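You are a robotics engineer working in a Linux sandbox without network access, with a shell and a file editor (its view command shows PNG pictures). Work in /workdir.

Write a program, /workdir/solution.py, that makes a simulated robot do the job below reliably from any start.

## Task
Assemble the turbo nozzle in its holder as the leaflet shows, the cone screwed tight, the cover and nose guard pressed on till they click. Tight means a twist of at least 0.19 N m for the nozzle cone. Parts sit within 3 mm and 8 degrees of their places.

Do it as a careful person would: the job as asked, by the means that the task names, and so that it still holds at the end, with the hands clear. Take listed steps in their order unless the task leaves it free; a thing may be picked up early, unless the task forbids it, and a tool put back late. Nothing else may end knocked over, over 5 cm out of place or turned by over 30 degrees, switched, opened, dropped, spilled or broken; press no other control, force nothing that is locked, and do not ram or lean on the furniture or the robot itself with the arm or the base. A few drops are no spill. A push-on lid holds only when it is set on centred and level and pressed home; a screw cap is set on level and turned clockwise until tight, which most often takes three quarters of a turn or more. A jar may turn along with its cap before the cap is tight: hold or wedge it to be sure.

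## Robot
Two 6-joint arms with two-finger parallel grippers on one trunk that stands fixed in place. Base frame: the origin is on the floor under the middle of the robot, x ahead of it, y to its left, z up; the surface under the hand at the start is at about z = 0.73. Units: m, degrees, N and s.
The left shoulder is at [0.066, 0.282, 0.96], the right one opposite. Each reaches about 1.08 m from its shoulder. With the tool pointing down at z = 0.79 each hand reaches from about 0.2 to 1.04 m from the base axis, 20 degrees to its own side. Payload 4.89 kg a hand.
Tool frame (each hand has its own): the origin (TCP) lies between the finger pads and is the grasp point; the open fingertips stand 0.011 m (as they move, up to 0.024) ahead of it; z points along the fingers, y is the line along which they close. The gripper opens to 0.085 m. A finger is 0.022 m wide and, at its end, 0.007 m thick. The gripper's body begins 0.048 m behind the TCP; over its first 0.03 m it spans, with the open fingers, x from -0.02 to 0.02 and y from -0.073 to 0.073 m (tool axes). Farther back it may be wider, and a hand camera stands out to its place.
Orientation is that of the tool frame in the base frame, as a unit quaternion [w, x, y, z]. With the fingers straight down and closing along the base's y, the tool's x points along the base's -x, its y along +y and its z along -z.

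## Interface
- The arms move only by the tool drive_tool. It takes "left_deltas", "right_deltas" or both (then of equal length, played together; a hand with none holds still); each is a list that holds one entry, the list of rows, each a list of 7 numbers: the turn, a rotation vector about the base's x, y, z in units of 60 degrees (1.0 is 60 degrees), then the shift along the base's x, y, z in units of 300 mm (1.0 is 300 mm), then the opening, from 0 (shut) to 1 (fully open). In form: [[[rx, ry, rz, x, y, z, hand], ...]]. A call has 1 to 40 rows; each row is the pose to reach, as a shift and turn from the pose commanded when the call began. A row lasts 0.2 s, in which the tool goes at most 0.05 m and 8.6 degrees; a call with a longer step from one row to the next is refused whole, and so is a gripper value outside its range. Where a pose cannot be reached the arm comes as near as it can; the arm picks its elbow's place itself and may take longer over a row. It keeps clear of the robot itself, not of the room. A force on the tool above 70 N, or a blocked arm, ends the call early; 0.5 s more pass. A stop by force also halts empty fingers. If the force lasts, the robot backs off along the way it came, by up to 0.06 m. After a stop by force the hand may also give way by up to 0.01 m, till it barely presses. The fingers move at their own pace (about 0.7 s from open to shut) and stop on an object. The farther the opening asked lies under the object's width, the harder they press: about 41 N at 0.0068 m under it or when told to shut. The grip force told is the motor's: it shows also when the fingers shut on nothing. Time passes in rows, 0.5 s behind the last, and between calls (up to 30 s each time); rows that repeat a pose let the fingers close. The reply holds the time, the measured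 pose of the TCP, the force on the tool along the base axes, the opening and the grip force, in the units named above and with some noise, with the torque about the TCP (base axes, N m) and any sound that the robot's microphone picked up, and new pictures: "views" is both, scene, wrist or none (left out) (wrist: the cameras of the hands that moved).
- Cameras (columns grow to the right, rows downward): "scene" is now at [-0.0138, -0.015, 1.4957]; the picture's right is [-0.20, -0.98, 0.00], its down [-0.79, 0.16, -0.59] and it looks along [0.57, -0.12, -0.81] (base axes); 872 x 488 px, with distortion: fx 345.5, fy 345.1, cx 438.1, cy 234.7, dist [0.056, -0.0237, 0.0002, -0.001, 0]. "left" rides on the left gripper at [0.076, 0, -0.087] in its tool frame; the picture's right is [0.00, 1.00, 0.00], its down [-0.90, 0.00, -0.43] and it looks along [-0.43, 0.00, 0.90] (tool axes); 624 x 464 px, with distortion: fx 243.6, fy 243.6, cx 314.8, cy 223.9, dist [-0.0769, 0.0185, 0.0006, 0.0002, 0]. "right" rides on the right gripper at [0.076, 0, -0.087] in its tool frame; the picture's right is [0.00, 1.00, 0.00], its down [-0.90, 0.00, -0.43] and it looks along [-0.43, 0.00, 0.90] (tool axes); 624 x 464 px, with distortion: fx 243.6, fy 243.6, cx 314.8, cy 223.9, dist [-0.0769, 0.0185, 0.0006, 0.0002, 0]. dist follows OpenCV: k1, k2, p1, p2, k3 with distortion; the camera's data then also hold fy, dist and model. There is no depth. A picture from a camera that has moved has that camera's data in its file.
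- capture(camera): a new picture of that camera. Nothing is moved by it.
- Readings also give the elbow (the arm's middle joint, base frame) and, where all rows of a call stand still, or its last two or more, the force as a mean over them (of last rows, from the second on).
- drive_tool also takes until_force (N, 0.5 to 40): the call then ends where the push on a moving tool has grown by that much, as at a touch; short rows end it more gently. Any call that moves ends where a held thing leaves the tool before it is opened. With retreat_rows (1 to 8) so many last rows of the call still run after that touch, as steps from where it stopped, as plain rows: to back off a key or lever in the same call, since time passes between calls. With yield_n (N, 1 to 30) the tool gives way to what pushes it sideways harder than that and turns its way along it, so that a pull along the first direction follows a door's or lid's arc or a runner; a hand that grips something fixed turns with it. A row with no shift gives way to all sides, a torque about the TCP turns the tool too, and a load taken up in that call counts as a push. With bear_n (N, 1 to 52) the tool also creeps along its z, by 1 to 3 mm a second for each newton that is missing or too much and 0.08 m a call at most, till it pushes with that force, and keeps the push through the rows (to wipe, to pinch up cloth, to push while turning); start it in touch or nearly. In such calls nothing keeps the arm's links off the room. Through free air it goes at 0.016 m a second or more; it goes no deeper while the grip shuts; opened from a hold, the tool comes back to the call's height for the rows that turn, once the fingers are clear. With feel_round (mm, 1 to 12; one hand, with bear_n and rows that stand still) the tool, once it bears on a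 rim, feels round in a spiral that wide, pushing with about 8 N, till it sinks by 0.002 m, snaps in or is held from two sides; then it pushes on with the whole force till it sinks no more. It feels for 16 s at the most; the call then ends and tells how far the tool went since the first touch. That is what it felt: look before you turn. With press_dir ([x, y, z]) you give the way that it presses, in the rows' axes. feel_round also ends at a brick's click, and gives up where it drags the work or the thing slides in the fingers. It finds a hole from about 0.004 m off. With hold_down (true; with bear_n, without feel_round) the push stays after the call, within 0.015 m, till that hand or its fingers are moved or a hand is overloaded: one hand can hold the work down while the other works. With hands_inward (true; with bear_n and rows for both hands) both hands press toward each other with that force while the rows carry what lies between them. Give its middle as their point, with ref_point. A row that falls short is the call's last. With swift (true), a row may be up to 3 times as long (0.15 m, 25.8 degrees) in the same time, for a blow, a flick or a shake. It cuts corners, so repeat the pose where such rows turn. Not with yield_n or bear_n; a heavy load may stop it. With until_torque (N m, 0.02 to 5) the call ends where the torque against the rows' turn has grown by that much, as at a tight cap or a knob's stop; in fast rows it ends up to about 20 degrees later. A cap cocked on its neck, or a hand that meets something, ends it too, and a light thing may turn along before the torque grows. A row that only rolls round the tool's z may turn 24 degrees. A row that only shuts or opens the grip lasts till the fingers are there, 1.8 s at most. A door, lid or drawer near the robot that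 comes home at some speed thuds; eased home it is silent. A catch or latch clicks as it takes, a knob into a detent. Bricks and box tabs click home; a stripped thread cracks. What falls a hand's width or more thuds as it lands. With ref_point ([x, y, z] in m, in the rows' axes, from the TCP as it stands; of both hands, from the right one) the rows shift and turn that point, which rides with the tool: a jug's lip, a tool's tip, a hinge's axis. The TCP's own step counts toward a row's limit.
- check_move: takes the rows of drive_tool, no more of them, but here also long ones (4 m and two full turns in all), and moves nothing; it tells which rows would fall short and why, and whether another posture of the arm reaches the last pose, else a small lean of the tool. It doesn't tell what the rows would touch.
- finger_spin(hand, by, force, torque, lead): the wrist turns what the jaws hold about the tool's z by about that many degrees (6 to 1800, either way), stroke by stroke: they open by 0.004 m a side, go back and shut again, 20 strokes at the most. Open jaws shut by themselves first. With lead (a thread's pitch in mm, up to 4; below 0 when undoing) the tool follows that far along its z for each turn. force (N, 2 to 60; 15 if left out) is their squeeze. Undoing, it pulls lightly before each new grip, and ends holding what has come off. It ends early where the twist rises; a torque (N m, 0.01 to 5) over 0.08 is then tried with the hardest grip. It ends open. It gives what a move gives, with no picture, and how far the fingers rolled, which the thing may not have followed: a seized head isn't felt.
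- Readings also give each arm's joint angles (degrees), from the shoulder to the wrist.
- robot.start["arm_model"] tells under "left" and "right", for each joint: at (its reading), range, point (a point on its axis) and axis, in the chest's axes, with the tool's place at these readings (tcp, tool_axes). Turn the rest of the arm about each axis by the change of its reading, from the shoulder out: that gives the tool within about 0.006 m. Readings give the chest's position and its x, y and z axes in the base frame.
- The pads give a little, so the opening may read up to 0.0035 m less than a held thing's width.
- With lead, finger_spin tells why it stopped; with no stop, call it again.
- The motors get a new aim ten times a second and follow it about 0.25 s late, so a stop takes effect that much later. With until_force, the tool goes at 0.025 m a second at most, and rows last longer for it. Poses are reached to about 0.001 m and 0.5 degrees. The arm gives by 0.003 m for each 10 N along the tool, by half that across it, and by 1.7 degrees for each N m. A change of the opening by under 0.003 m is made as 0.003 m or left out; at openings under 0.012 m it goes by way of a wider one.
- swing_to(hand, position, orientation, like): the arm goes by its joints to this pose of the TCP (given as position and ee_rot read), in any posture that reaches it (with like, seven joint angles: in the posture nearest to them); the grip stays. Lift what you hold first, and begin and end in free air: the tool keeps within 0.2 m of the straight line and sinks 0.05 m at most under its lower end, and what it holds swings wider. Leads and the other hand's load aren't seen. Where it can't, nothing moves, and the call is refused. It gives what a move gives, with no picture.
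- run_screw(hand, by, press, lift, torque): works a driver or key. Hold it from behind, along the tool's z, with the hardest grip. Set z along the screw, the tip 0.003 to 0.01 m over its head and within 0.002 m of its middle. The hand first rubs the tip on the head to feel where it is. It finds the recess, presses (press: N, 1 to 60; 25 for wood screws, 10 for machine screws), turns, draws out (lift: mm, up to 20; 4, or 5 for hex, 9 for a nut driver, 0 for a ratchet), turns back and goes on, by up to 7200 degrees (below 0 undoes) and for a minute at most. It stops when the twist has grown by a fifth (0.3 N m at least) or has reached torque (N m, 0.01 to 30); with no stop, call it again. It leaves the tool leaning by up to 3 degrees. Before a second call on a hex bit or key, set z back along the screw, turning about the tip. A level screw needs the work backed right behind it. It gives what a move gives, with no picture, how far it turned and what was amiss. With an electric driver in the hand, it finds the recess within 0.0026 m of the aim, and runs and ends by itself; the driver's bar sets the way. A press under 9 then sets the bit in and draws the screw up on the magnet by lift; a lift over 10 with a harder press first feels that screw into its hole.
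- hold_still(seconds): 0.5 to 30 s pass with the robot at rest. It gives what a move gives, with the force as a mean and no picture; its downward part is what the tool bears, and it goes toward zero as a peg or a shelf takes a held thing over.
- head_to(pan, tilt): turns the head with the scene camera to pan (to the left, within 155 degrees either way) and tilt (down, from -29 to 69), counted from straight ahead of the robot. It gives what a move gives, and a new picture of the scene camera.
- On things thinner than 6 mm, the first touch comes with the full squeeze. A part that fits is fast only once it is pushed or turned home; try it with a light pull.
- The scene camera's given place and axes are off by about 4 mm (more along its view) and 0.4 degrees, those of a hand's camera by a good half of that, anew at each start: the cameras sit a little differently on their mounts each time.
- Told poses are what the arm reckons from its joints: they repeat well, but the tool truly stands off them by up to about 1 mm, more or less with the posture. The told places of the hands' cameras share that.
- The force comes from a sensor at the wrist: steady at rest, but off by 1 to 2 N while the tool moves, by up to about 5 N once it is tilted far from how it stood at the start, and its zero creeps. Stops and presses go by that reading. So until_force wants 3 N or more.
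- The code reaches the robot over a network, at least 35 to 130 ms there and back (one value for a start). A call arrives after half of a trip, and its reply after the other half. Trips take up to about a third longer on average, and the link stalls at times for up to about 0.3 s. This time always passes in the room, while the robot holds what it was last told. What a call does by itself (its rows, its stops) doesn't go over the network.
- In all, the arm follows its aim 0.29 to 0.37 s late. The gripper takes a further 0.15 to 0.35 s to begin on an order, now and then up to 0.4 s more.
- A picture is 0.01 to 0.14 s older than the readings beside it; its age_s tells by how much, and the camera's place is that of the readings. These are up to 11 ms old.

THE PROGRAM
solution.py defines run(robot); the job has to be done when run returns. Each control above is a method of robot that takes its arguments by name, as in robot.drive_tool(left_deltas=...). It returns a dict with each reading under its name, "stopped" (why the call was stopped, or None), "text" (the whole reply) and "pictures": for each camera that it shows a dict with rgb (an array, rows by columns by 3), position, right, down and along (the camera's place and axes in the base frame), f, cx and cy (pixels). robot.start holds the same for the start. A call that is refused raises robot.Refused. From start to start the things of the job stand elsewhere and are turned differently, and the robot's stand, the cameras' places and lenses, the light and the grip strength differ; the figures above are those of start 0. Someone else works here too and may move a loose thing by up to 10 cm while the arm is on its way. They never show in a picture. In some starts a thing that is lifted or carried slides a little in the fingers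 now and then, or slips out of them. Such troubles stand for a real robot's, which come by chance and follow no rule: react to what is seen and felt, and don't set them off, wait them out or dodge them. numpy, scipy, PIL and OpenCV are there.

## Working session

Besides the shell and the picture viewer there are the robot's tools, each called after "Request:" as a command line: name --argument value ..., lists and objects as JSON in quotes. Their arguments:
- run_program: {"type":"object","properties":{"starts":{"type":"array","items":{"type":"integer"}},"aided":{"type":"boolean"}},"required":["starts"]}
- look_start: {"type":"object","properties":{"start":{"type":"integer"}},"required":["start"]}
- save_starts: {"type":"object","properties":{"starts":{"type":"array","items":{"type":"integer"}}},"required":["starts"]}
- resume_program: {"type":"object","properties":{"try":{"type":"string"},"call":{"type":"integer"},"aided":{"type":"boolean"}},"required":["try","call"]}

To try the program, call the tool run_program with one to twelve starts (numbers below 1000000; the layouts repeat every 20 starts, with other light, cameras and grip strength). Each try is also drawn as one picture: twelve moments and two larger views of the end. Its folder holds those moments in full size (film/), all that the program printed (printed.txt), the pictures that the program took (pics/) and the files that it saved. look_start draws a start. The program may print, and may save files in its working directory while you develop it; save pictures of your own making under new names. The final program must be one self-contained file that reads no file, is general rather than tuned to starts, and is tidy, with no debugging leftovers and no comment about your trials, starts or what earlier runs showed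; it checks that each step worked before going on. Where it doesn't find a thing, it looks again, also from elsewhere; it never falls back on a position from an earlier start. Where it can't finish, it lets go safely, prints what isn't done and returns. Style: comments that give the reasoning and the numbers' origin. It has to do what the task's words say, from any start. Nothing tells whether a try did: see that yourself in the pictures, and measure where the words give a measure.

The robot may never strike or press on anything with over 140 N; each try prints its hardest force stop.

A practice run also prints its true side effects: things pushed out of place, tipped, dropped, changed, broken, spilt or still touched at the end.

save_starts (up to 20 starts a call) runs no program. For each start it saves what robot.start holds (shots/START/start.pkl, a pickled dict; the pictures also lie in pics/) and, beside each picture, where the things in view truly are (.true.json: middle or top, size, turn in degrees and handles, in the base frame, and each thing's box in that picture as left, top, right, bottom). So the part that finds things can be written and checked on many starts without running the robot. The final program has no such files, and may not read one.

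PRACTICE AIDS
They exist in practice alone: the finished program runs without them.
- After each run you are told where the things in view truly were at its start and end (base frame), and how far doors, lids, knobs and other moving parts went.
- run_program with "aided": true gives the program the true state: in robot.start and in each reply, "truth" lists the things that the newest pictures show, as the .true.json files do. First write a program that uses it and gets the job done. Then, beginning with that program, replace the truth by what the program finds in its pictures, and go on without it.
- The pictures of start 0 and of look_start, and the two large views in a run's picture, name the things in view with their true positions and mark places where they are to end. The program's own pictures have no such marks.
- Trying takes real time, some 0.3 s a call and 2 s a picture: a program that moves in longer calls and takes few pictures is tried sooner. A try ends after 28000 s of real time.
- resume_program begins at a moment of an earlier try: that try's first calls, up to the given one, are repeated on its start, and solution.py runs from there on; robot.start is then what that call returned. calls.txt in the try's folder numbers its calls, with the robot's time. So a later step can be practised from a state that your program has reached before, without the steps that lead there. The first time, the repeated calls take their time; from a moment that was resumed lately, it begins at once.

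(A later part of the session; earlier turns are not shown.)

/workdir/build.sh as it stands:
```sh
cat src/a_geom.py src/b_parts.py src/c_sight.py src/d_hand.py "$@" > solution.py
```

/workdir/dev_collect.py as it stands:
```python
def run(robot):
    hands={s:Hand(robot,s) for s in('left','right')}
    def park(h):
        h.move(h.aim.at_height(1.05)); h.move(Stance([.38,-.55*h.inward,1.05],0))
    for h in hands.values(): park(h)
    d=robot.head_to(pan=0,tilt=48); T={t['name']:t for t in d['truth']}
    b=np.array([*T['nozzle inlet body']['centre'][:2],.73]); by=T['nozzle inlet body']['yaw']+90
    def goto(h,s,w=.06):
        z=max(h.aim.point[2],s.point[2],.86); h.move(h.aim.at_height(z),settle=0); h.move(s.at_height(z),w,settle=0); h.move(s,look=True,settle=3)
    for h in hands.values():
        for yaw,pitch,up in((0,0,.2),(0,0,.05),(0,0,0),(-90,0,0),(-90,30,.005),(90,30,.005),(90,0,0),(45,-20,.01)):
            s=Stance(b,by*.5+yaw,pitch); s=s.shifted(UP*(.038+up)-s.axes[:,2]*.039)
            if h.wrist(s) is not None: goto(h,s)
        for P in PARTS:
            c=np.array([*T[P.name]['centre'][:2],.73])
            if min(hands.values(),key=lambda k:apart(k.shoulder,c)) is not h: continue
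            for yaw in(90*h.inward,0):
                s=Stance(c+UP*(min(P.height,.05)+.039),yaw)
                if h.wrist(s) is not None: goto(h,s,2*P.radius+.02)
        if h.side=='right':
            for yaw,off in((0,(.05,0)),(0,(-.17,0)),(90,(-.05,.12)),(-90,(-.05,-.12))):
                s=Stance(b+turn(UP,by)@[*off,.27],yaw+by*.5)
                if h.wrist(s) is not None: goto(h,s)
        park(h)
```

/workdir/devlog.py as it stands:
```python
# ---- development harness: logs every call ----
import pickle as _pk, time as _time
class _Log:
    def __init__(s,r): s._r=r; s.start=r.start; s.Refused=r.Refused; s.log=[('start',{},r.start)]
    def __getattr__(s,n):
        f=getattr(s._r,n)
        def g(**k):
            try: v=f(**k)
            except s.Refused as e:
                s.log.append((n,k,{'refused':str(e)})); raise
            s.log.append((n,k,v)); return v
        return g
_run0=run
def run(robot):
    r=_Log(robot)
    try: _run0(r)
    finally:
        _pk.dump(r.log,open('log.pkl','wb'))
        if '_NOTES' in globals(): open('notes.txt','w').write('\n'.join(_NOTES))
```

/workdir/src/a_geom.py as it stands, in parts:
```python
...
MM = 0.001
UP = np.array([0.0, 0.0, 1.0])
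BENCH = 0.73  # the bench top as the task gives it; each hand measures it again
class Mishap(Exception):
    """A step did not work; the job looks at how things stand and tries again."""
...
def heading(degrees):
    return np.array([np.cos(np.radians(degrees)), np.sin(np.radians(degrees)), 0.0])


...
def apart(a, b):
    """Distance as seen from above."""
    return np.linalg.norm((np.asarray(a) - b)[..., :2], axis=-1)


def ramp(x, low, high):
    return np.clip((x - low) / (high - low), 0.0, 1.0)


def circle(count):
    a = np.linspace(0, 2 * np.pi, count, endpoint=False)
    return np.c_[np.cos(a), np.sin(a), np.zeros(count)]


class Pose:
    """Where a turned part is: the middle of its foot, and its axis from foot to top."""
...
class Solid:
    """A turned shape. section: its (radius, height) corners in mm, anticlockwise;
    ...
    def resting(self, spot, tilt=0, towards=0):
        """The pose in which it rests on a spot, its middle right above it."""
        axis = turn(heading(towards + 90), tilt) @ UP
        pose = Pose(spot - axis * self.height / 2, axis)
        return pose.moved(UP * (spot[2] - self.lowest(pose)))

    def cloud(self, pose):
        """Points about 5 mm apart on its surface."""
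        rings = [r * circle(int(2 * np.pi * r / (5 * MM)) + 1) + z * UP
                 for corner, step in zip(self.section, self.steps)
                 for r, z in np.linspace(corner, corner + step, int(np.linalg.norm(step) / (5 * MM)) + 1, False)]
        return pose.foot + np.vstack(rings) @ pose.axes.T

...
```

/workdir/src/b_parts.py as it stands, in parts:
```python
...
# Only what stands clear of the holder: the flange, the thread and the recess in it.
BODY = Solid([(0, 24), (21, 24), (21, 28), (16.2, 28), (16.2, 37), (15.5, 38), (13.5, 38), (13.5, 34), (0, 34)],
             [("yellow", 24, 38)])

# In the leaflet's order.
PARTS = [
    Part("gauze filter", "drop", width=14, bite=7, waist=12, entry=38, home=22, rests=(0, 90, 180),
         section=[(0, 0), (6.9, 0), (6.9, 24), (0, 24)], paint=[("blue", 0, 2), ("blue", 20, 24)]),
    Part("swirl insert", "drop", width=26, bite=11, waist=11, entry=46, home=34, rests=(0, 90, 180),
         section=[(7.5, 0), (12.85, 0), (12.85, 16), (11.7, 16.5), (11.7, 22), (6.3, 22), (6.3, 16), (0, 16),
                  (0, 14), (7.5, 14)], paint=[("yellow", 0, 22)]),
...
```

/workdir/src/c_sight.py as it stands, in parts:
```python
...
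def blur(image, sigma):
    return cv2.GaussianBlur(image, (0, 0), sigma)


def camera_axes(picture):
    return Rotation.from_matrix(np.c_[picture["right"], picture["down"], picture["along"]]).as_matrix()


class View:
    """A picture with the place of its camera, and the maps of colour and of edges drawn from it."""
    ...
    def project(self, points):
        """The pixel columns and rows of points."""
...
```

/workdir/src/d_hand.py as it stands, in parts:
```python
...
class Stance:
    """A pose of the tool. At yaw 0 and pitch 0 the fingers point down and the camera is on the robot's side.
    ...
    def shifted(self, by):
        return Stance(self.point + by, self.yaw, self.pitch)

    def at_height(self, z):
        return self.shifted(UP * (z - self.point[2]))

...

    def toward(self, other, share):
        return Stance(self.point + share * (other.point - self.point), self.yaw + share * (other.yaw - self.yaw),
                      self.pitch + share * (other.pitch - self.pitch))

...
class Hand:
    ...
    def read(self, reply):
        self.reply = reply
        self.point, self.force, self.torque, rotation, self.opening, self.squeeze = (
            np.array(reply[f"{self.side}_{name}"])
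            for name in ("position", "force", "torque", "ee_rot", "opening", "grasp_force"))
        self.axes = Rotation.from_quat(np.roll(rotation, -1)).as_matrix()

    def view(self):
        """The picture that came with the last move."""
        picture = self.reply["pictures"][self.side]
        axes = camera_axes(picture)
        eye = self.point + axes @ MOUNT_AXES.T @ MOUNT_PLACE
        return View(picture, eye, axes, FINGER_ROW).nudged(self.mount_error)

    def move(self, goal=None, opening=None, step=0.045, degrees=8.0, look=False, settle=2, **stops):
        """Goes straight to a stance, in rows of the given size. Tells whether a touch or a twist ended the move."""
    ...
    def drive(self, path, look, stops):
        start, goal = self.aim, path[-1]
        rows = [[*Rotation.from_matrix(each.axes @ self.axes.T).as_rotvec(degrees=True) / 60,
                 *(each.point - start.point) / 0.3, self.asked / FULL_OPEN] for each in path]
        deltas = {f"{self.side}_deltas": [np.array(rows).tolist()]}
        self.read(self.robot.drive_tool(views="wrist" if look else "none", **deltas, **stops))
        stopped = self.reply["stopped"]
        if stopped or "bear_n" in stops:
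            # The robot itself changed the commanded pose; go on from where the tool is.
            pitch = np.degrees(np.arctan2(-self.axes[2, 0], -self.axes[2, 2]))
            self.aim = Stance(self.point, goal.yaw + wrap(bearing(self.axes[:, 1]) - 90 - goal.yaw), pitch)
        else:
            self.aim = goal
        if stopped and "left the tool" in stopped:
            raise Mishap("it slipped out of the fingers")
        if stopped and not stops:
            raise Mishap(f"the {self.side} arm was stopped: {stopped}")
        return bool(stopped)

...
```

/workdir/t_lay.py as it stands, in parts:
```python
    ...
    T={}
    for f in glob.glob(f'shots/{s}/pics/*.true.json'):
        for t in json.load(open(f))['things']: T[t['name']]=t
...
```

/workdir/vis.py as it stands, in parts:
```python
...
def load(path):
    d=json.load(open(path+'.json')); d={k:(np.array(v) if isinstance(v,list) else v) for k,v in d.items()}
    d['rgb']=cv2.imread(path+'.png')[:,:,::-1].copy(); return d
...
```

Request:
run_program --starts '[20,21,23,25,28,29,32,36,37,39]' --aided true

```text
start 20: the program crashed; ended at 12 s after 5 calls; force stops 0; side effects: none; picture: runs/017_start20/film.png
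truly, at the start (base frame, m): gauze filter middle [0.414, -0.038, 0.742], turned -160.0 degrees; swirl insert middle [0.383, -0.12, 0.741], turned 163.0 degrees; rotor middle [0.672, 0.042, 0.748], turned -49.0 degrees; ceramic seat middle [0.731, -0.209, 0.734], turned 115.0 degrees; nozzle cone middle [0.526, -0.15, 0.749], turned -177.0 degrees; nozzle cover middle [0.635, -0.227, 0.752], turned 144.0 degrees; nose guard middle [0.403, 0.029, 0.736], turned -118.0 degrees; yellow tray middle [0.605, 0.26, 0.741], turned -90.0 degrees; leaflet middle [0.879, 0.42, 0.863], turned -90.0 degrees; light switch rocker middle [0.983, 0.2, 1.193], turned to 7.0 degrees (shut -7.0, open 7.0); nozzle inlet body middle [0.605, -0.07, 0.751], turned -90.0 degrees; new piston middle [0.545, 0.535, 0.752], turned -90.0 degrees; leaflet middle [0.873, -0.112, 0.863], turned -89.0 degrees
truly, at the end (base frame, m): gauze filter middle [0.414, -0.038, 0.742], turned -160.0 degrees; swirl insert middle [0.383, -0.12, 0.741], turned 163.0 degrees; rotor middle [0.672, 0.042, 0.748], turned -49.0 degrees; ceramic seat middle [0.731, -0.209, 0.734], turned 115.0 degrees; nozzle cone middle [0.526, -0.15, 0.749], turned -177.0 degrees; nozzle cover middle [0.635, -0.227, 0.752], turned 144.0 degrees; nose guard middle [0.403, 0.029, 0.736], turned -118.0 degrees; new piston middle [0.545, 0.535, 0.752], turned -90.0 degrees; rusty piston middle [0.705, 0.605, 0.752], turned -90.0 degrees
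truly, parts that move: light switch rocker turns from -7 (shut) to 7 (open) degrees: 7 at the start, 7 to 7 on the way, 7 at the end
Traceback (most recent call last):
  File "solution.py", line 549, in run
    try: _run0(r)
         ~~~~~^^^
  File "solution.py", line 516, in run
    b=np.array([*T['nozzle inlet body']['centre'][:2],.73]); by=T['nozzle inlet body']['yaw']+90
                 ~^^^^^^^^^^^^^^^^^^^^^
KeyError: 'nozzle inlet body'

start 21: the program crashed; ended at 12 s after 5 calls; force stops 0; side effects: none; picture: runs/017_start21/film.png
truly, at the start (base frame, m): gauze filter middle [0.585, 0.086, 0.742], turned -64.0 degrees; swirl insert middle [0.753, 0.158, 0.741], turned 135.0 degrees; rotor middle [0.603, -0.105, 0.748], turned 156.0 degrees; ceramic seat middle [0.594, -0.182, 0.734], turned -34.0 degrees; nozzle cone middle [0.658, 0.115, 0.749], turned 49.0 degrees; nozzle cover middle [0.663, -0.243, 0.752], turned 179.0 degrees; nose guard middle [0.528, -0.176, 0.736], turned 102.0 degrees; yellow tray middle [0.655, 0.31, 0.741], turned -90.0 degrees; nozzle inlet body middle [0.655, -0.02, 0.751], turned -90.0 degrees
truly, at the end (base frame, m): gauze filter middle [0.585, 0.086, 0.742], turned -64.0 degrees; swirl insert middle [0.753, 0.158, 0.741], turned 135.0 degrees; rotor middle [0.603, -0.105, 0.748], turned 156.0 degrees; ceramic seat middle [0.594, -0.182, 0.734], turned -34.0 degrees; nozzle cone middle [0.658, 0.115, 0.749], turned 49.0 degrees; nozzle cover middle [0.663, -0.243, 0.752], turned 179.0 degrees; nose guard middle [0.528, -0.176, 0.736], turned 102.0 degrees; new piston middle [0.595, 0.585, 0.752], turned -90.0 degrees
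Traceback (most recent call last):
  File "solution.py", line 549, in run
    try: _run0(r)
         ~~~~~^^^
  File "solution.py", line 516, in run
    b=np.array([*T['nozzle inlet body']['centre'][:2],.73]); by=T['nozzle inlet body']['yaw']+90
                 ~^^^^^^^^^^^^^^^^^^^^^
KeyError: 'nozzle inlet body'

start 23: the program crashed; ended at 13 s after 5 calls; force stops 0; side effects: none; picture: runs/017_start23/film.png
truly, at the start (base frame, m): gauze filter middle [0.516, -0.2, 0.742], turned 157.0 degrees; swirl insert middle [0.643, -0.058, 0.741], turned 97.0 degrees; rotor middle [0.633, -0.142, 0.748], turned 40.0 degrees; ceramic seat middle [0.688, 0.014, 0.734], turned -58.0 degrees; nozzle cone middle [0.561, -0.128, 0.749], turned 33.0 degrees; nozzle cover middle [0.599, -0.245, 0.752], turned 87.0 degrees; nose guard middle [0.788, -0.029, 0.736], turned 72.0 degrees; yellow tray middle [0.705, 0.21, 0.741], turned -90.0 degrees; nozzle inlet body middle [0.705, -0.12, 0.751], turned -90.0 degrees; leaflet middle [0.955, -0.116, 0.863], turned -83.0 degrees
truly, at the end (base frame, m): gauze filter middle [0.516, -0.2, 0.742], turned 157.0 degrees; swirl insert middle [0.643, -0.058, 0.741], turned 97.0 degrees; rotor middle [0.633, -0.142, 0.748], turned 40.0 degrees; ceramic seat middle [0.688, 0.014, 0.734], turned -58.0 degrees; nozzle cone middle [0.561, -0.128, 0.749], turned 33.0 degrees; nozzle cover middle [0.599, -0.245, 0.752], turned 87.0 degrees; nose guard middle [0.788, -0.029, 0.736], turned 72.0 degrees; new piston middle [0.645, 0.485, 0.752], turned -90.0 degrees
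Traceback (most recent call last):
  File "solution.py", line 549, in run
    try: _run0(r)
         ~~~~~^^^
  File "solution.py", line 516, in run
    b=np.array([*T['nozzle inlet body']['centre'][:2],.73]); by=T['nozzle inlet body']['yaw']+90
                 ~^^^^^^^^^^^^^^^^^^^^^
KeyError: 'nozzle inlet body'

start 25: the program crashed; ended at 12 s after 5 calls; force stops 0; side effects: none; picture: runs/017_start25/film.png
truly, at the start (base frame, m): gauze filter middle [0.655, -0.058, 0.742], turned 125.0 degrees; swirl insert middle [0.858, 0.141, 0.741], turned 38.0 degrees; rotor middle [0.587, 0.002, 0.748], turned 7.0 degrees; ceramic seat middle [0.794, 0.12, 0.734], turned -178.0 degrees; nozzle cone middle [0.83, -0.142, 0.749], turned -110.0 degrees; nozzle cover middle [0.821, -0.283, 0.752], turned -76.0 degrees; nose guard middle [0.624, -0.134, 0.736], turned 69.0 degrees; yellow tray middle [0.755, 0.26, 0.741], turned -90.0 degrees; nozzle inlet body middle [0.755, -0.07, 0.751], turned -90.0 degrees; new piston middle [0.695, 0.535, 0.752], turned -90.0 degrees; leaflet middle [1.029, 0.42, 0.863], turned -90.0 degrees
truly, at the end (base frame, m): gauze filter middle [0.655, -0.058, 0.742], turned 125.0 degrees; swirl insert middle [0.858, 0.141, 0.741], turned 38.0 degrees; rotor middle [0.587, 0.002, 0.748], turned 7.0 degrees; ceramic seat middle [0.794, 0.12, 0.734], turned -178.0 degrees; nozzle cone middle [0.83, -0.142, 0.749], turned -110.0 degrees; nozzle cover middle [0.821, -0.283, 0.752], turned -76.0 degrees; nose guard middle [0.624, -0.134, 0.736], turned 69.0 degrees; new piston middle [0.695, 0.535, 0.752], turned -90.0 degrees
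Traceback (most recent call last):
  File "solution.py", line 549, in run
    try: _run0(r)
         ~~~~~^^^
  File "solution.py", line 516, in run
    b=np.array([*T['nozzle inlet body']['centre'][:2],.73]); by=T['nozzle inlet body']['yaw']+90
                 ~^^^^^^^^^^^^^^^^^^^^^
KeyError: 'nozzle inlet body'

start 28: the program crashed; ended at 11 s after 5 calls; force stops 0; side effects: none; picture: runs/017_start28/film.png
truly, at the start (base frame, m): gauze filter middle [0.749, 0.066, 0.742], turned 138.0 degrees; swirl insert middle [0.833, -0.079, 0.741], turned 154.0 degrees; rotor middle [0.803, 0.146, 0.748], turned 110.0 degrees; ceramic seat middle [0.707, -0.187, 0.734], turned -5.0 degrees; nozzle cone middle [0.658, -0.143, 0.749], turned -95.0 degrees; nozzle cover middle [0.506, -0.017, 0.752], turned 78.0 degrees; nose guard middle [0.597, -0.002, 0.736], turned -89.0 degrees; nozzle inlet body middle [0.732, -0.053, 0.751], turned -135.0 degrees
truly, at the end (base frame, m): gauze filter middle [0.749, 0.066, 0.742], turned 138.0 degrees; swirl insert middle [0.833, -0.079, 0.741], turned 154.0 degrees; rotor middle [0.803, 0.146, 0.748], turned 110.0 degrees; ceramic seat middle [0.707, -0.187, 0.734], turned -5.0 degrees; nozzle cone middle [0.658, -0.143, 0.749], turned -95.0 degrees; nozzle cover middle [0.506, -0.017, 0.752], turned 78.0 degrees; nose guard middle [0.597, -0.002, 0.736], turned -89.0 degrees
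Traceback (most recent call last):
  File "solution.py", line 549, in run
    try: _run0(r)
         ~~~~~^^^
  File "solution.py", line 516, in run
    b=np.array([*T['nozzle inlet body']['centre'][:2],.73]); by=T['nozzle inlet body']['yaw']+90
                 ~^^^^^^^^^^^^^^^^^^^^^
KeyError: 'nozzle inlet body'

start 29: the program crashed; ended at 11 s after 5 calls; force stops 0; side effects: none; picture: runs/017_start29/film.png
truly, at the start (base frame, m): gauze filter middle [0.803, 0.131, 0.742], turned -116.0 degrees; swirl insert middle [0.722, -0.065, 0.741], turned 35.0 degrees; rotor middle [0.631, -0.073, 0.748], turned -65.0 degrees; ceramic seat middle [0.577, -0.076, 0.734], turned -14.0 degrees; nozzle cone middle [0.887, 0.072, 0.749], turned 131.0 degrees; nozzle cover middle [0.714, -0.151, 0.752], turned -40.0 degrees; nose guard middle [0.654, -0.028, 0.736], turned -136.0 degrees; leaflet middle [1.012, -0.137, 0.863], turned -138.0 degrees
truly, at the end (base frame, m): gauze filter middle [0.803, 0.131, 0.742], turned -116.0 degrees; swirl insert middle [0.722, -0.065, 0.741], turned 35.0 degrees; rotor middle [0.631, -0.073, 0.748], turned -65.0 degrees; ceramic seat middle [0.577, -0.076, 0.734], turned -14.0 degrees; nozzle cone middle [0.887, 0.072, 0.749], turned 131.0 degrees; nozzle cover middle [0.714, -0.151, 0.752], turned -40.0 degrees; nose guard middle [0.654, -0.028, 0.736], turned -136.0 degrees
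Traceback (most recent call last):
  File "solution.py", line 549, in run
    try: _run0(r)
         ~~~~~^^^
  File "solution.py", line 516, in run
    b=np.array([*T['nozzle inlet body']['centre'][:2],.73]); by=T['nozzle inlet body']['yaw']+90
                 ~^^^^^^^^^^^^^^^^^^^^^
KeyError: 'nozzle inlet body'

start 32: the program crashed; ended at 11 s after 5 calls; force stops 0; side effects: none; picture: runs/017_start32/film.png
truly, at the start (base frame, m): gauze filter middle [0.861, 0.168, 0.742], turned -1.0 degrees; swirl insert middle [0.838, -0.073, 0.741], turned -39.0 degrees; rotor middle [0.693, -0.066, 0.748], turned -169.0 degrees; ceramic seat middle [0.581, -0.022, 0.734], turned 79.0 degrees; nozzle cone middle [0.845, 0.061, 0.749], turned -70.0 degrees; nozzle cover middle [0.721, -0.14, 0.752], turned -12.0 degrees; nose guard middle [0.81, -0.2, 0.736], turned 17.0 degrees; yellow tray middle [0.755, 0.31, 0.741], turned -90.0 degrees; new piston middle [0.695, 0.585, 0.752], turned -90.0 degrees; leaflet middle [1.029, 0.47, 0.863], turned -90.0 degrees; nozzle inlet body middle [0.755, -0.02, 0.751], turned -90.0 degrees
truly, at the end (base frame, m): gauze filter middle [0.861, 0.168, 0.742], turned -1.0 degrees; swirl insert middle [0.838, -0.073, 0.741], turned -39.0 degrees; rotor middle [0.693, -0.066, 0.748], turned -169.0 degrees; ceramic seat middle [0.581, -0.022, 0.734], turned 79.0 degrees; nozzle cone middle [0.845, 0.061, 0.749], turned -70.0 degrees; nozzle cover middle [0.721, -0.14, 0.752], turned -12.0 degrees; nose guard middle [0.81, -0.2, 0.736], turned 17.0 degrees; new piston middle [0.695, 0.585, 0.752], turned -90.0 degrees
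Traceback (most recent call last):
  File "solution.py", line 549, in run
    try: _run0(r)
         ~~~~~^^^
  File "solution.py", line 516, in run
    b=np.array([*T['nozzle inlet body']['centre'][:2],.73]); by=T['nozzle inlet body']['yaw']+90
                 ~^^^^^^^^^^^^^^^^^^^^^
KeyError: 'nozzle inlet body'

start 36: the program crashed; ended at 12 s after 5 calls; force stops 0; side effects: none; picture: runs/017_start36/film.png
truly, at the start (base frame, m): gauze filter middle [0.509, 0.096, 0.742], turned -46.0 degrees; swirl insert middle [0.615, 0.293, 0.741], turned 104.0 degrees; rotor middle [0.645, -0.008, 0.748], turned -35.0 degrees; ceramic seat middle [0.599, -0.036, 0.734], turned -7.0 degrees; nozzle cone middle [0.694, 0.149, 0.749], turned 133.0 degrees; nozzle cover middle [0.537, -0.028, 0.752], turned -82.0 degrees; nose guard middle [0.643, -0.101, 0.736], turned 53.0 degrees; yellow tray middle [0.605, 0.41, 0.741], turned -90.0 degrees; leaflet middle [0.879, 0.57, 0.863], turned -90.0 degrees; light switch rocker middle [0.984, 0.35, 1.193], turned to 7.0 degrees (shut -7.0, open 7.0); nozzle inlet body middle [0.605, 0.08, 0.751], turned -90.0 degrees; leaflet middle [0.867, 0.1, 0.863], turned -91.0 degrees; new piston middle [0.545, 0.685, 0.752], turned -90.0 degrees
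truly, at the end (base frame, m): gauze filter middle [0.509, 0.096, 0.742], turned -46.0 degrees; swirl insert middle [0.615, 0.293, 0.741], turned 104.0 degrees; rotor middle [0.645, -0.008, 0.748], turned -35.0 degrees; ceramic seat middle [0.599, -0.036, 0.734], turned -7.0 degrees; nozzle cone middle [0.694, 0.149, 0.749], turned 133.0 degrees; nozzle cover middle [0.537, -0.028, 0.752], turned -82.0 degrees; nose guard middle [0.643, -0.101, 0.736], turned 53.0 degrees; new piston middle [0.545, 0.685, 0.752], turned -90.0 degrees; yellow tray middle [0.605, 0.41, 0.741], turned -90.0 degrees
truly, parts that move: light switch rocker turns from -7 (shut) to 7 (open) degrees: 7 at the start, 7 to 7 on the way, 7 at the end
Traceback (most recent call last):
  File "solution.py", line 549, in run
    try: _run0(r)
         ~~~~~^^^
  File "solution.py", line 516, in run
    b=np.array([*T['nozzle inlet body']['centre'][:2],.73]); by=T['nozzle inlet body']['yaw']+90
                 ~^^^^^^^^^^^^^^^^^^^^^
KeyError: 'nozzle inlet body'

start 37: the program crashed; ended at 11 s after 5 calls; force stops 0; side effects: none; picture: runs/017_start37/film.png
truly, at the start (base frame, m): gauze filter middle [0.581, 0.025, 0.742], turned -108.0 degrees; swirl insert middle [0.578, 0.122, 0.741], turned 0.0 degrees; rotor middle [0.519, 0.159, 0.748], turned 119.0 degrees; ceramic seat middle [0.55, -0.106, 0.734], turned -120.0 degrees; nozzle cone middle [0.76, 0.042, 0.749], turned 47.0 degrees; nozzle cover middle [0.642, 0.195, 0.752], turned 90.0 degrees; nose guard middle [0.464, 0.171, 0.736], turned 3.0 degrees; yellow tray middle [0.655, 0.41, 0.741], turned -90.0 degrees; leaflet middle [0.929, 0.57, 0.863], turned -90.0 degrees; new piston middle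 [0.595, 0.685, 0.752], turned -90.0 degrees; light switch rocker middle [1.034, 0.35, 1.193], turned to 7.0 degrees (shut -7.0, open 7.0); nozzle inlet body middle [0.655, 0.08, 0.751], turned -90.0 degrees; rusty piston middle [0.755, 0.755, 0.752], turned -90.0 degrees
truly, at the end (base frame, m): gauze filter middle [0.581, 0.025, 0.742], turned -108.0 degrees; swirl insert middle [0.578, 0.122, 0.741], turned 0.0 degrees; rotor middle [0.519, 0.159, 0.748], turned 119.0 degrees; ceramic seat middle [0.55, -0.106, 0.734], turned -120.0 degrees; nozzle cone middle [0.76, 0.042, 0.749], turned 47.0 degrees; nozzle cover middle [0.642, 0.195, 0.752], turned 90.0 degrees; nose guard middle [0.464, 0.171, 0.736], turned 3.0 degrees; new piston middle [0.595, 0.685, 0.752], turned -90.0 degrees; yellow tray middle [0.655, 0.41, 0.741], turned -90.0 degrees
truly, parts that move: light switch rocker turns from -7 (shut) to 7 (open) degrees: 7 at the start, 7 to 7 on the way, 7 at the end
Traceback (most recent call last):
  File "solution.py", line 549, in run
    try: _run0(r)
         ~~~~~^^^
  File "solution.py", line 516, in run
    b=np.array([*T['nozzle inlet body']['centre'][:2],.73]); by=T['nozzle inlet body']['yaw']+90
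                 ~^^^^^^^^^^^^^^^^^^^^^
KeyError: 'nozzle inlet body'

start 39: the program crashed; ended at 12 s after 5 calls; force stops 0; side effects: none; picture: runs/017_start39/film.png
truly, at the start (base frame, m): gauze filter middle [0.517, -0.002, 0.742], turned 76.0 degrees; swirl insert middle [0.509, -0.151, 0.741], turned 97.0 degrees; rotor middle [0.608, -0.157, 0.748], turned -2.0 degrees; ceramic seat middle [0.561, -0.192, 0.734], turned 49.0 degrees; nozzle cone middle [0.773, 0.153, 0.749], turned -94.0 degrees; nozzle cover middle [0.769, -0.14, 0.752], turned 101.0 degrees; nose guard middle [0.754, 0.059, 0.736], turned -31.0 degrees; yellow tray middle [0.655, 0.31, 0.741], turned -90.0 degrees; leaflet middle [0.929, 0.47, 0.863], turned -90.0 degrees; new piston middle [0.595, 0.585, 0.752], turned -90.0 degrees; nozzle inlet body middle [0.655, -0.02, 0.751], turned -90.0 degrees; rusty piston middle [0.755, 0.655, 0.752], turned -90.0 degrees; leaflet middle [0.923, 0.031, 0.863], turned -90.0 degrees; light switch rocker middle [1.034, 0.25, 1.193], turned to 7.0 degrees (shut -7.0, open 7.0)
truly, at the end (base frame, m): gauze filter middle [0.517, -0.002, 0.742], turned 76.0 degrees; swirl insert middle [0.509, -0.151, 0.741], turned 97.0 degrees; rotor middle [0.608, -0.157, 0.748], turned -2.0 degrees; ceramic seat middle [0.561, -0.192, 0.734], turned 49.0 degrees; nozzle cone middle [0.773, 0.153, 0.749], turned -94.0 degrees; nozzle cover middle [0.769, -0.14, 0.752], turned 101.0 degrees; nose guard middle [0.754, 0.059, 0.736], turned -31.0 degrees; new piston middle [0.595, 0.585, 0.752], turned -90.0 degrees
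truly, parts that move: light switch rocker turns from -7 (shut) to 7 (open) degrees: 7 at the start, 7 to 7 on the way, 7 at the end
Traceback (most recent call last):
  File "solution.py", line 549, in run
    try: _run0(r)
         ~~~~~^^^
  File "solution.py", line 516, in run
    b=np.array([*T['nozzle inlet body']['centre'][:2],.73]); by=T['nozzle inlet body']['yaw']+90
                 ~^^^^^^^^^^^^^^^^^^^^^
KeyError: 'nozzle inlet body'
```

```bash
cd /workdir; python - <<'E'
import pickle
L=pickle.load(open('runs/017_start20/log.pkl','rb'))
print([t['name'] for t in L[-1][2]['truth']], L[-1][2]['pictures'].keys(), L[-1][2]['head pan, tilt'])
E
sed -i "s/d=robot.head_to(pan=0,tilt=48); T={t\['name'\]:t for t in d\['truth'\]}/robot.head_to(pan=0,tilt=48); d=robot.capture(camera='scene'); T={t['name']:t for t in robot.start['truth']+d['truth']}/" dev_collect.py; sh build.sh dev_collect.py devlog.py
```

```text
['gauze filter', 'swirl insert', 'rotor', 'ceramic seat', 'nozzle cone', 'nozzle cover', 'nose guard', 'new piston', 'rusty piston'] dict_keys(['scene']) [0.1, 47.9]
```

Request:
run_program --starts '[29]' --aided true

```text
start 29: the program crashed; ended at 12 s after 6 calls; force stops 0; side effects: none; picture: runs/018_start29/film.png
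truly, at the start (base frame, m): gauze filter middle [0.803, 0.131, 0.742], turned -116.0 degrees; swirl insert middle [0.722, -0.065, 0.741], turned 35.0 degrees; rotor middle [0.631, -0.073, 0.748], turned -65.0 degrees; ceramic seat middle [0.577, -0.076, 0.734], turned -14.0 degrees; nozzle cone middle [0.887, 0.072, 0.749], turned 131.0 degrees; nozzle cover middle [0.714, -0.151, 0.752], turned -40.0 degrees; nose guard middle [0.654, -0.028, 0.736], turned -136.0 degrees; leaflet middle [1.012, -0.137, 0.863], turned -138.0 degrees
truly, at the end (base frame, m): gauze filter middle [0.803, 0.131, 0.742], turned -116.0 degrees; swirl insert middle [0.722, -0.065, 0.741], turned 35.0 degrees; rotor middle [0.631, -0.073, 0.748], turned -65.0 degrees; ceramic seat middle [0.577, -0.076, 0.734], turned -14.0 degrees; nozzle cone middle [0.887, 0.072, 0.749], turned 131.0 degrees; nozzle cover middle [0.714, -0.151, 0.752], turned -40.0 degrees; nose guard middle [0.654, -0.028, 0.736], turned -136.0 degrees
Traceback (most recent call last):
  File "solution.py", line 549, in run
    try: _run0(r)
         ~~~~~^^^
  File "solution.py", line 516, in run
    b=np.array([*T['nozzle inlet body']['centre'][:2],.73]); by=T['nozzle inlet body']['yaw']+90
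                 ~^^^^^^^^^^^^^^^^^^^^^
KeyError: 'nozzle inlet body'
```

```bash
cd /workdir; python - <<'E'
import json,glob
A=[]
for s in range(20):
    T={}
    for f in glob.glob(f'shots/{s}/pics/*.true.json'):
        for t in json.load(open(f))['things']: T[t['name']]={k:t.get(k) for k in('centre','yaw','tilt')}
    T.setdefault('nozzle inlet body',{'centre':[.755,-.07,.751],'yaw':-90,'tilt':0})
    A.append({k:v for k,v in T.items() if k.split()[0] in('gauze','swirl','rotor','ceramic','nozzle','nose')}); assert len(A[-1])==8
json.dump(A,open('layouts.json','w'))
s=open('dev_collect.py').read()
s=s.replace("T={t['name']:t for t in robot.start['truth']+d['truth']}","T={t['name']:t for t in d['truth']}; T=min(LAY,key=lambda A:sum(apart(A[n]['centre'],T[n]['centre']) for n in A if n in T))")
open('dev_collect.py','w').write('LAY='+repr(A)+'\n'+s)
E
sh build.sh dev_collect.py devlog.py
```

```text
(no output)
```

Request:
run_program --starts '[29]' --aided true

```text
start 29: the program crashed; ended at 43 s after 24 calls; force stops 0; side effects: none; picture: runs/019_start29/film.png
truly, at the start (base frame, m): gauze filter middle [0.803, 0.131, 0.742], turned -116.0 degrees; swirl insert middle [0.722, -0.065, 0.741], turned 35.0 degrees; rotor middle [0.631, -0.073, 0.748], turned -65.0 degrees; ceramic seat middle [0.577, -0.076, 0.734], turned -14.0 degrees; nozzle cone middle [0.887, 0.072, 0.749], turned 131.0 degrees; nozzle cover middle [0.714, -0.151, 0.752], turned -40.0 degrees; nose guard middle [0.654, -0.028, 0.736], turned -136.0 degrees; leaflet middle [1.012, -0.137, 0.863], turned -138.0 degrees
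truly, at the end (base frame, m): gauze filter middle [0.803, 0.131, 0.742], turned -116.0 degrees; swirl insert middle [0.722, -0.065, 0.741], turned 35.0 degrees; rotor middle [0.631, -0.073, 0.748], turned -65.0 degrees; ceramic seat middle [0.577, -0.076, 0.734], turned -14.0 degrees; nozzle cone middle [0.887, 0.072, 0.749], turned 131.0 degrees; nozzle cover middle [0.714, -0.151, 0.752], turned -40.0 degrees; nose guard middle [0.654, -0.028, 0.736], turned -136.0 degrees; nozzle inlet body middle [0.803, 0.018, 0.751], turned -135.0 degrees; leaflet middle [1.012, -0.137, 0.863], turned -138.0 degrees; yellow tray middle [1.036, 0.251, 0.741], turned -135.0 degrees
Traceback (most recent call last):
  File "solution.py", line 550, in run
    try: _run0(r)
         ~~~~~^^^
  File "solution.py", line 523, in run
    if h.wrist(s) is not None: goto(h,s)
                               ~~~~^^^^^
  File "solution.py", line 519, in goto
    z=max(h.aim.point[2],s.point[2],.86); h.move(h.aim.at_height(z),settle=0); h.move(s.at_height(z),w,settle=0); h.move(s,look=True,settle=3)
                                                                                                                  ~~~~~~^^^^^^^^^^^^^^^^^^^^^^
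  File "solution.py", line 458, in move
    if self.drive(path[first:first + 40], look and (stops or first + 40 >= len(path)), stops):
       ~~~~~~~~~~^^^^^^^^^^^^^^^^^^^^^^^^^^^^^^^^^^^^^^^^^^^^^^^^^^^^^^^^^^^^^^^^^^^^^^^^^^^^
  File "solution.py", line 467, in drive
    self.read(self.robot.drive_tool(views="wrist" if look else "none", **deltas, **stops))
              ~~~~~~~~~~~~~~~~~~~~~^^^^^^^^^^^^^^^^^^^^^^^^^^^^^^^^^^^^^^^^^^^^^^^^^^^^^^
  File "solution.py", line 542, in g
    try: v=f(**k)
           ~^^^^^
Refused: row 1 steps farther than a row can; nothing moved
```

```bash
cd /workdir; python - <<'E'
import pickle,numpy as np
np.set_printoptions(precision=3,suppress=True,linewidth=200)
L=pickle.load(open('runs/019_start29/log.pkl','rb'))
for n,k,d in L[-6:]:
    r=np.array(k['left_deltas'][0]); print(len(r),r[0],r[-1]); print('   ',[l for l in d.get('text','').split('\n') if not l.startswith(('right','chest','head','left_force','left_torque','left_grasp','left_open','left_elb'))])
E
```

```text
2 [-0.003  0.001  0.001  0.     0.     0.088  0.706] [-0.003  0.001  0.001  0.     0.     0.177  0.706]
    ['time_s: 35.9', 'left_position: [0.8031, 0.0186, 0.8598]', 'left_ee_rot: [-0.001, 0.832, 0.555, 0.001]', 'left_joint angles: [19.3, 56.2, 0.0, 47.7, 103.9, 90.1, -93.3]', "left joints allow a turn about the tool's z of: [80.0, -260.0]"]
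7 [ 0.02  -0.009  0.001 -0.001 -0.003  0.     0.706] [ 0.459 -0.191  0.001 -0.025 -0.06   0.     0.706]
    ['time_s: 38.0', 'left_position: [0.7952, 0.0001, 0.8603]', 'left_ee_rot: [-0.141, 0.803, 0.538, 0.214]', 'left_joint angles: [28.7, 62.2, 0.0, 39.8, 98.5, 119.5, -82.7]', "left joints allow a turn about the tool's z of: [90.0, -250.0]"]
5 [ 0.006  0.001 -0.001  0.     0.    -0.089  0.706] [ 0.006  0.001 -0.001  0.     0.    -0.177  0.706]
    ['time_s: 39.6', 'left_position: [0.795, 0.0001, 0.8065]', 'left_ee_rot: [-0.145, 0.802, 0.538, 0.215]', 'left_mean force: [0.04, 0.06, -0.08]', 'left_joint angles: [28.8, 65.2, 0.0, 41.9, 103.3, 119.9, -82.5]', "left joints allow a turn about the tool's z of: [90.0, -250.0]"]
2 [-0.001 -0.001 -0.004  0.     0.     0.089  0.706] [-0.001 -0.001 -0.004  0.     0.     0.177  0.706]
    ['time_s: 40.7', 'left_position: [0.7952, 0.0001, 0.8601]', 'left_ee_rot: [-0.143, 0.805, 0.534, 0.216]', 'left_joint angles: [28.8, 62.2, 0.0, 39.9, 98.6, 119.9, -83.1]', "left joints allow a turn about the tool's z of: [90.0, -250.0]"]
37 [-0.     0.001  0.012  0.     0.     0.     0.706] [ 0.001  0.    -2.993  0.05   0.12   0.     0.706]
    ['time_s: 43.4', 'left_position: [0.7962, 0.0061, 0.859]', 'left_ee_rot: [-0.183, 0.671, 0.696, 0.179]', 'left_joint angles: [27.4, 79.7, 0.0, 1.4, 65.7, 115.7, -57.0]', 'left hand out of reach, approached as far as the arm can: row 10 (row 10: joint 3 at its end (1 is at the shoulder); short by 0.002 m and 6.0 degrees)', "left joints allow a turn about the tool's z of: [110.0, -230.0]"]
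5 [-0.003  0.009  2.591  0.     0.    -0.089  0.706] [-0.003  0.009  2.591  0.     0.    -0.177  0.706]
    ['']
```

```bash
cd /workdir; python - <<'E'
s=open('src/d_hand.py').read()
s=s.replace('''        stopped = self.reply["stopped"]
        if stopped or "bear_n" in stops:
''','''        stopped = self.reply["stopped"]
        if "out of reach" in self.reply["text"]:
            stopped, stops = "out of reach", None
        if stopped or "bear_n" in stops:
''')
open('src/d_hand.py','w').write(s)
s=open('src/b_parts.py').read()
s=s.replace('''BODY = Solid([(0, 24), (21, 24), (21, 28), (16.2, 28), (16.2, 37), (15.5, 38), (13.5, 38), (13.5, 34), (0, 34)],
             [("yellow", 24, 38)])
''','''BODY = Solid([(0, 0), (21, 0), (21, 4), (16.2, 4), (16.2, 13), (15.5, 14), (13.5, 14), (13.5, 10), (0, 10)],
             [("yellow", 0, 14)])
FLANGE = 24 * MM  # the height of its underside over the bench
''')
open('src/b_parts.py','w').write(s)
E
cat > src/e_bench.py <<'E'

# ---------------------------------------------------------------- the workplace

class Bench:
    """What is known to stand where, and how to get a hand past it."""

    MARGIN = 12 * MM  # kept to everything on the way: the errors of a far look, and the arm cutting corners

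    def __init__(self, view, nozzle):
        self.nozzle = nozzle  # where the nozzle's axis meets the bench
        self.yaw, self.leaflet = self.find_leaflet(view, nozzle)
        self.back, self.left = heading(self.yaw), heading(self.yaw + 90)
        self.loose = {}  # part: the pose in which it was last seen
        self.fitted = []

    @staticmethod
    def find_leaflet(view, nozzle):
        """The bearing and distance of the leaflet's foot: the nearest long, straight step from bench to paper."""
        depths, yaws = np.arange(0.04, 0.35, 3 * MM), np.arange(-70, 71)
        across = np.arange(-0.17, 0.17, 5 * MM)
        rises = []
        for yaw in yaws:
            points = nozzle + heading(yaw) * depths[:, None, None] + heading(yaw + 90) * across[:, None]
            strip = cv2.blur(view.read(view.paper, view.project(points)), (1, 3))
            rises.append(np.median(np.roll(strip, -2, 0) - np.roll(strip, 2, 0), axis=1)[2:-2])
        rises = np.array(rises, np.float32)
        lines = np.argwhere((rises == cv2.dilate(rises, np.ones((31, 9)))) & (rises >= 0.6 * rises.max()))
        yaw, depth = lines[lines[:, 1].argmin()]
        return float(yaws[yaw]), depths[2 + depth]

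    def spot(self, back, left):
        return self.nozzle + back * self.back + left * self.left

    def within(self, spots):
        """Which spots a part of this job may lie on: near the holder, and before the leaflet."""
        return (apart(spots, self.nozzle) < 0.4) & ((spots - self.nozzle) @ self.back < self.leaflet)

    def clutter(self, but=None, floor=0.0):
        """The points of everything on the bench that stand higher than the floor, but for one part."""
        # The holder, measured in the pictures: a plate of 100 by 70 mm with bolt heads, and a boss of 60 mm.
        plate = [self.spot(back, left) + 7 * MM * UP
                 for back in np.linspace(-0.035, 0.035, 11) for left in np.linspace(-0.05, 0.05, 15)]
        points = [plate, self.nozzle + 0.03 * circle(30) + 16 * MM * UP, BODY.cloud(Pose(self.nozzle + FLANGE * UP))]
        points += [part.cloud(Pose(self.nozzle + part.home * UP)) for part in self.fitted if part is not but]
        points += [part.cloud(pose) for part, pose in self.loose.items() if part is not but]
        points = np.vstack(points)
        return cKDTree(points[points[:, 2] > floor])

    def room(self, hand, stance, opening, clutter, load=None, landing=False):
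        """The least gap between the hand, with its load, and anything else; -1 where the stance is out of reach.
        When landing, the fingers may come as near to the bench top as they like."""
        bubbles = hand.bubbles(stance, opening)
        if bubbles is None:
            return -1.0
        if load is not None:
            bubbles = np.vstack([bubbles, np.c_[stance.point + load @ stance.axes.T, np.zeros(len(load))]])
        centres, radii = bubbles[:, :3], bubbles[:, 3]
        back, left, up = ((centres - self.nozzle) @ np.c_[self.back, self.left, UP]).T
        # The leaflet leans back by 27 degrees, and the wall stands at least 0.19 m behind its foot.
        paper = np.minimum((self.leaflet - back) * 0.89 + up * 0.45, self.leaflet + 0.19 - back)
        # Farther to the side than this job's parts lie, the things of other jobs stand, up to 0.08 m tall.
        ground = up - 0.08 * ramp(abs(left), 0.25, 0.37)
        ground[:6] = np.inf if landing else up[:6]
        return (np.minimum(np.minimum(paper, ground), clutter.query(centres)[0]) - radii).min()

    def route(self, hand, goal, opening):
        """Stances that lead to the goal: up, across with the fingers down, and down, no higher than needs be."""
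        clutter = self.clutter(but=hand.part)
        load = hand.part.cloud(hand.held) if hand.part else None
        best = 0.0, None
        for level in np.arange(min(hand.aim.point[2], goal.point[2]), BENCH + 0.3, 0.01):
            first, last = (each.at_height(max(level, each.point[2])) for each in (hand.aim, goal))
            way = [first, Stance(first.point, first.yaw), Stance(last.point, last.yaw), last]
            room = self.MARGIN
            for a, b in zip(way, way[1:]):
                count = 2 + int(np.linalg.norm(b.point - a.point) / 0.015 + np.hypot(b.yaw - a.yaw, b.pitch - a.pitch) / 10)
                for share in np.linspace(0, 1, count):
                    if room > best[0]:
                        room = min(room, self.room(hand, a.toward(b, share), opening, clutter, load))
            if room > best[0]:
                best = room, way + [goal]
            if room >= self.MARGIN:
                break
        if best[1] is None:
            raise Mishap(f"there is no clear way for the {hand.side} hand")
        return best[1]

    def travel(self, hand, goal, opening=None, look=False):
        """Takes a hand to a stance. The fingers go to the new opening once they are up."""
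        width = hand.opening if opening is None else max(opening, hand.opening)
        *way, goal = self.route(hand, goal, width)
        for i, stance in enumerate(way):
            if hand.aim.differs(stance) and stance.differs(goal):
                hand.move(stance, opening if i else None, settle=0)
        hand.move(goal, opening, look=look)

    def perch(self, hand, stance, opening):
        """The stance, raised as far as it takes to be clear of everything; None where it is out of reach."""
        clutter = self.clutter()
        for rise in np.arange(0, 0.15, 0.01):
            if self.room(hand, stance.shifted(rise * UP), opening, clutter) >= self.MARGIN:
                return stance.shifted(rise * UP)
        return None

E
python - <<'E'
s=open('/workdir/src/d_hand.py').read()
s=s.replace('''    def toward(self''','''    def differs(self, other):
        return np.linalg.norm(other.point - self.point) > MM or abs(other.yaw - self.yaw) + abs(other.pitch - self.pitch) > 1

    def toward(self''')
s=s.replace('''            stopped, stops = "out of reach", None
''','''            stopped, stops = "out of reach", {}
''')
open('/workdir/src/d_hand.py','w').write(s)
s=open('/workdir/dev_collect.py').read()
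a=s.index("    def goto"); b=s.index("    for h in hands.values():\n        for yaw")
s=s[:a]+'''    p=d['pictures']['scene']; B=Bench(View(p,p['position'],camera_axes(p)),b); print(B.yaw,B.leaflet)
    for P in PARTS: B.loose[P]=P.resting(np.array([*T[P.name]['centre'][:2],.73]),T[P.name]['tilt'],T[P.name]['yaw'])
    def goto(h,s,w=.06):
        s=B.perch(h,s,w)
        if s: B.travel(h,s,w,look=True)
'''+s[b:]
s=s.replace("h.move(h.aim.at_height(1.05)); h.move(Stance","h.move(h.aim.shifted(UP*.05)); h.move(Stance")
open('/workdir/dev_collect.py','w').write(s)
E
cat > build.sh <<'E'
cat src/a_geom.py src/b_parts.py src/c_sight.py src/d_hand.py src/e_bench.py "$@" > solution.py
E
sh build.sh dev_collect.py devlog.py
cat > t_leaf.py <<'E'
import pickle,json,glob,time,sys
for f in ('a_geom','b_parts','c_sight','d_hand','e_bench'): exec(open(f'src/{f}.py').read())
LAY=json.load(open('layouts.json'))
for f in sorted(glob.glob('runs/017_*')):
    s=int(f.split('start')[1]); L=pickle.load(open(f+'/log.pkl','rb')); p=L[-1][2]['pictures']['scene']
    b=np.array([*LAY[s%20]['nozzle inlet body']['centre'][:2],.73]); B=Bench(View(p,p['position'],camera_axes(p)),b)
    tr=[t for g in glob.glob(f'shots/{s%20}/pics/*.true.json') for t in json.load(open(g))['things'] if t['name']=='leaflet' and apart(t['centre'],b)<.35]
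    print(s,B.yaw,round(B.leaflet,3),[(t['yaw']+90,round((t['centre']-b)@heading(t['yaw']+90)-.0965,3)) for t in tr[:1]])
E
python t_leaf.py
```

```text
20 1.0 0.187 [(1.0, np.float64(0.171))]
21 0.0 0.19 [(0.0, np.float64(0.178))]
23 6.0 0.16 []
25 2.0 0.172 []
28 -46.0 0.166 [(-46.0, np.float64(0.162))]
29 -49.0 0.157 []
32 -3.0 0.163 []
36 0.0 0.172 [(-1.0, np.float64(0.165))]
37 1.0 0.181 []
39 -1.0 0.178 [(0.0, np.float64(0.172))]
```

Request:
run_program --starts '[29]' --aided true

```text
start 29: the program ran to its end; ended at 181 s after 53 calls; force stops 0; side effects: none; picture: runs/020_start29/film.png
truly, at the start (base frame, m): gauze filter middle [0.803, 0.131, 0.742], turned -116.0 degrees; swirl insert middle [0.722, -0.065, 0.741], turned 35.0 degrees; rotor middle [0.631, -0.073, 0.748], turned -65.0 degrees; ceramic seat middle [0.577, -0.076, 0.734], turned -14.0 degrees; nozzle cone middle [0.887, 0.072, 0.749], turned 131.0 degrees; nozzle cover middle [0.714, -0.151, 0.752], turned -40.0 degrees; nose guard middle [0.654, -0.028, 0.736], turned -136.0 degrees; leaflet middle [1.012, -0.137, 0.863], turned -138.0 degrees
truly, at the end (base frame, m): gauze filter middle [0.803, 0.131, 0.742], turned -116.0 degrees; swirl insert middle [0.722, -0.065, 0.741], turned 35.0 degrees; rotor middle [0.631, -0.073, 0.748], turned -65.0 degrees; ceramic seat middle [0.577, -0.076, 0.734], turned -14.0 degrees; nozzle cone middle [0.887, 0.072, 0.749], turned 131.0 degrees; nozzle cover middle [0.714, -0.151, 0.752], turned -40.0 degrees; nose guard middle [0.654, -0.028, 0.736], turned -136.0 degrees
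-48.0 0.1570000000000001
```

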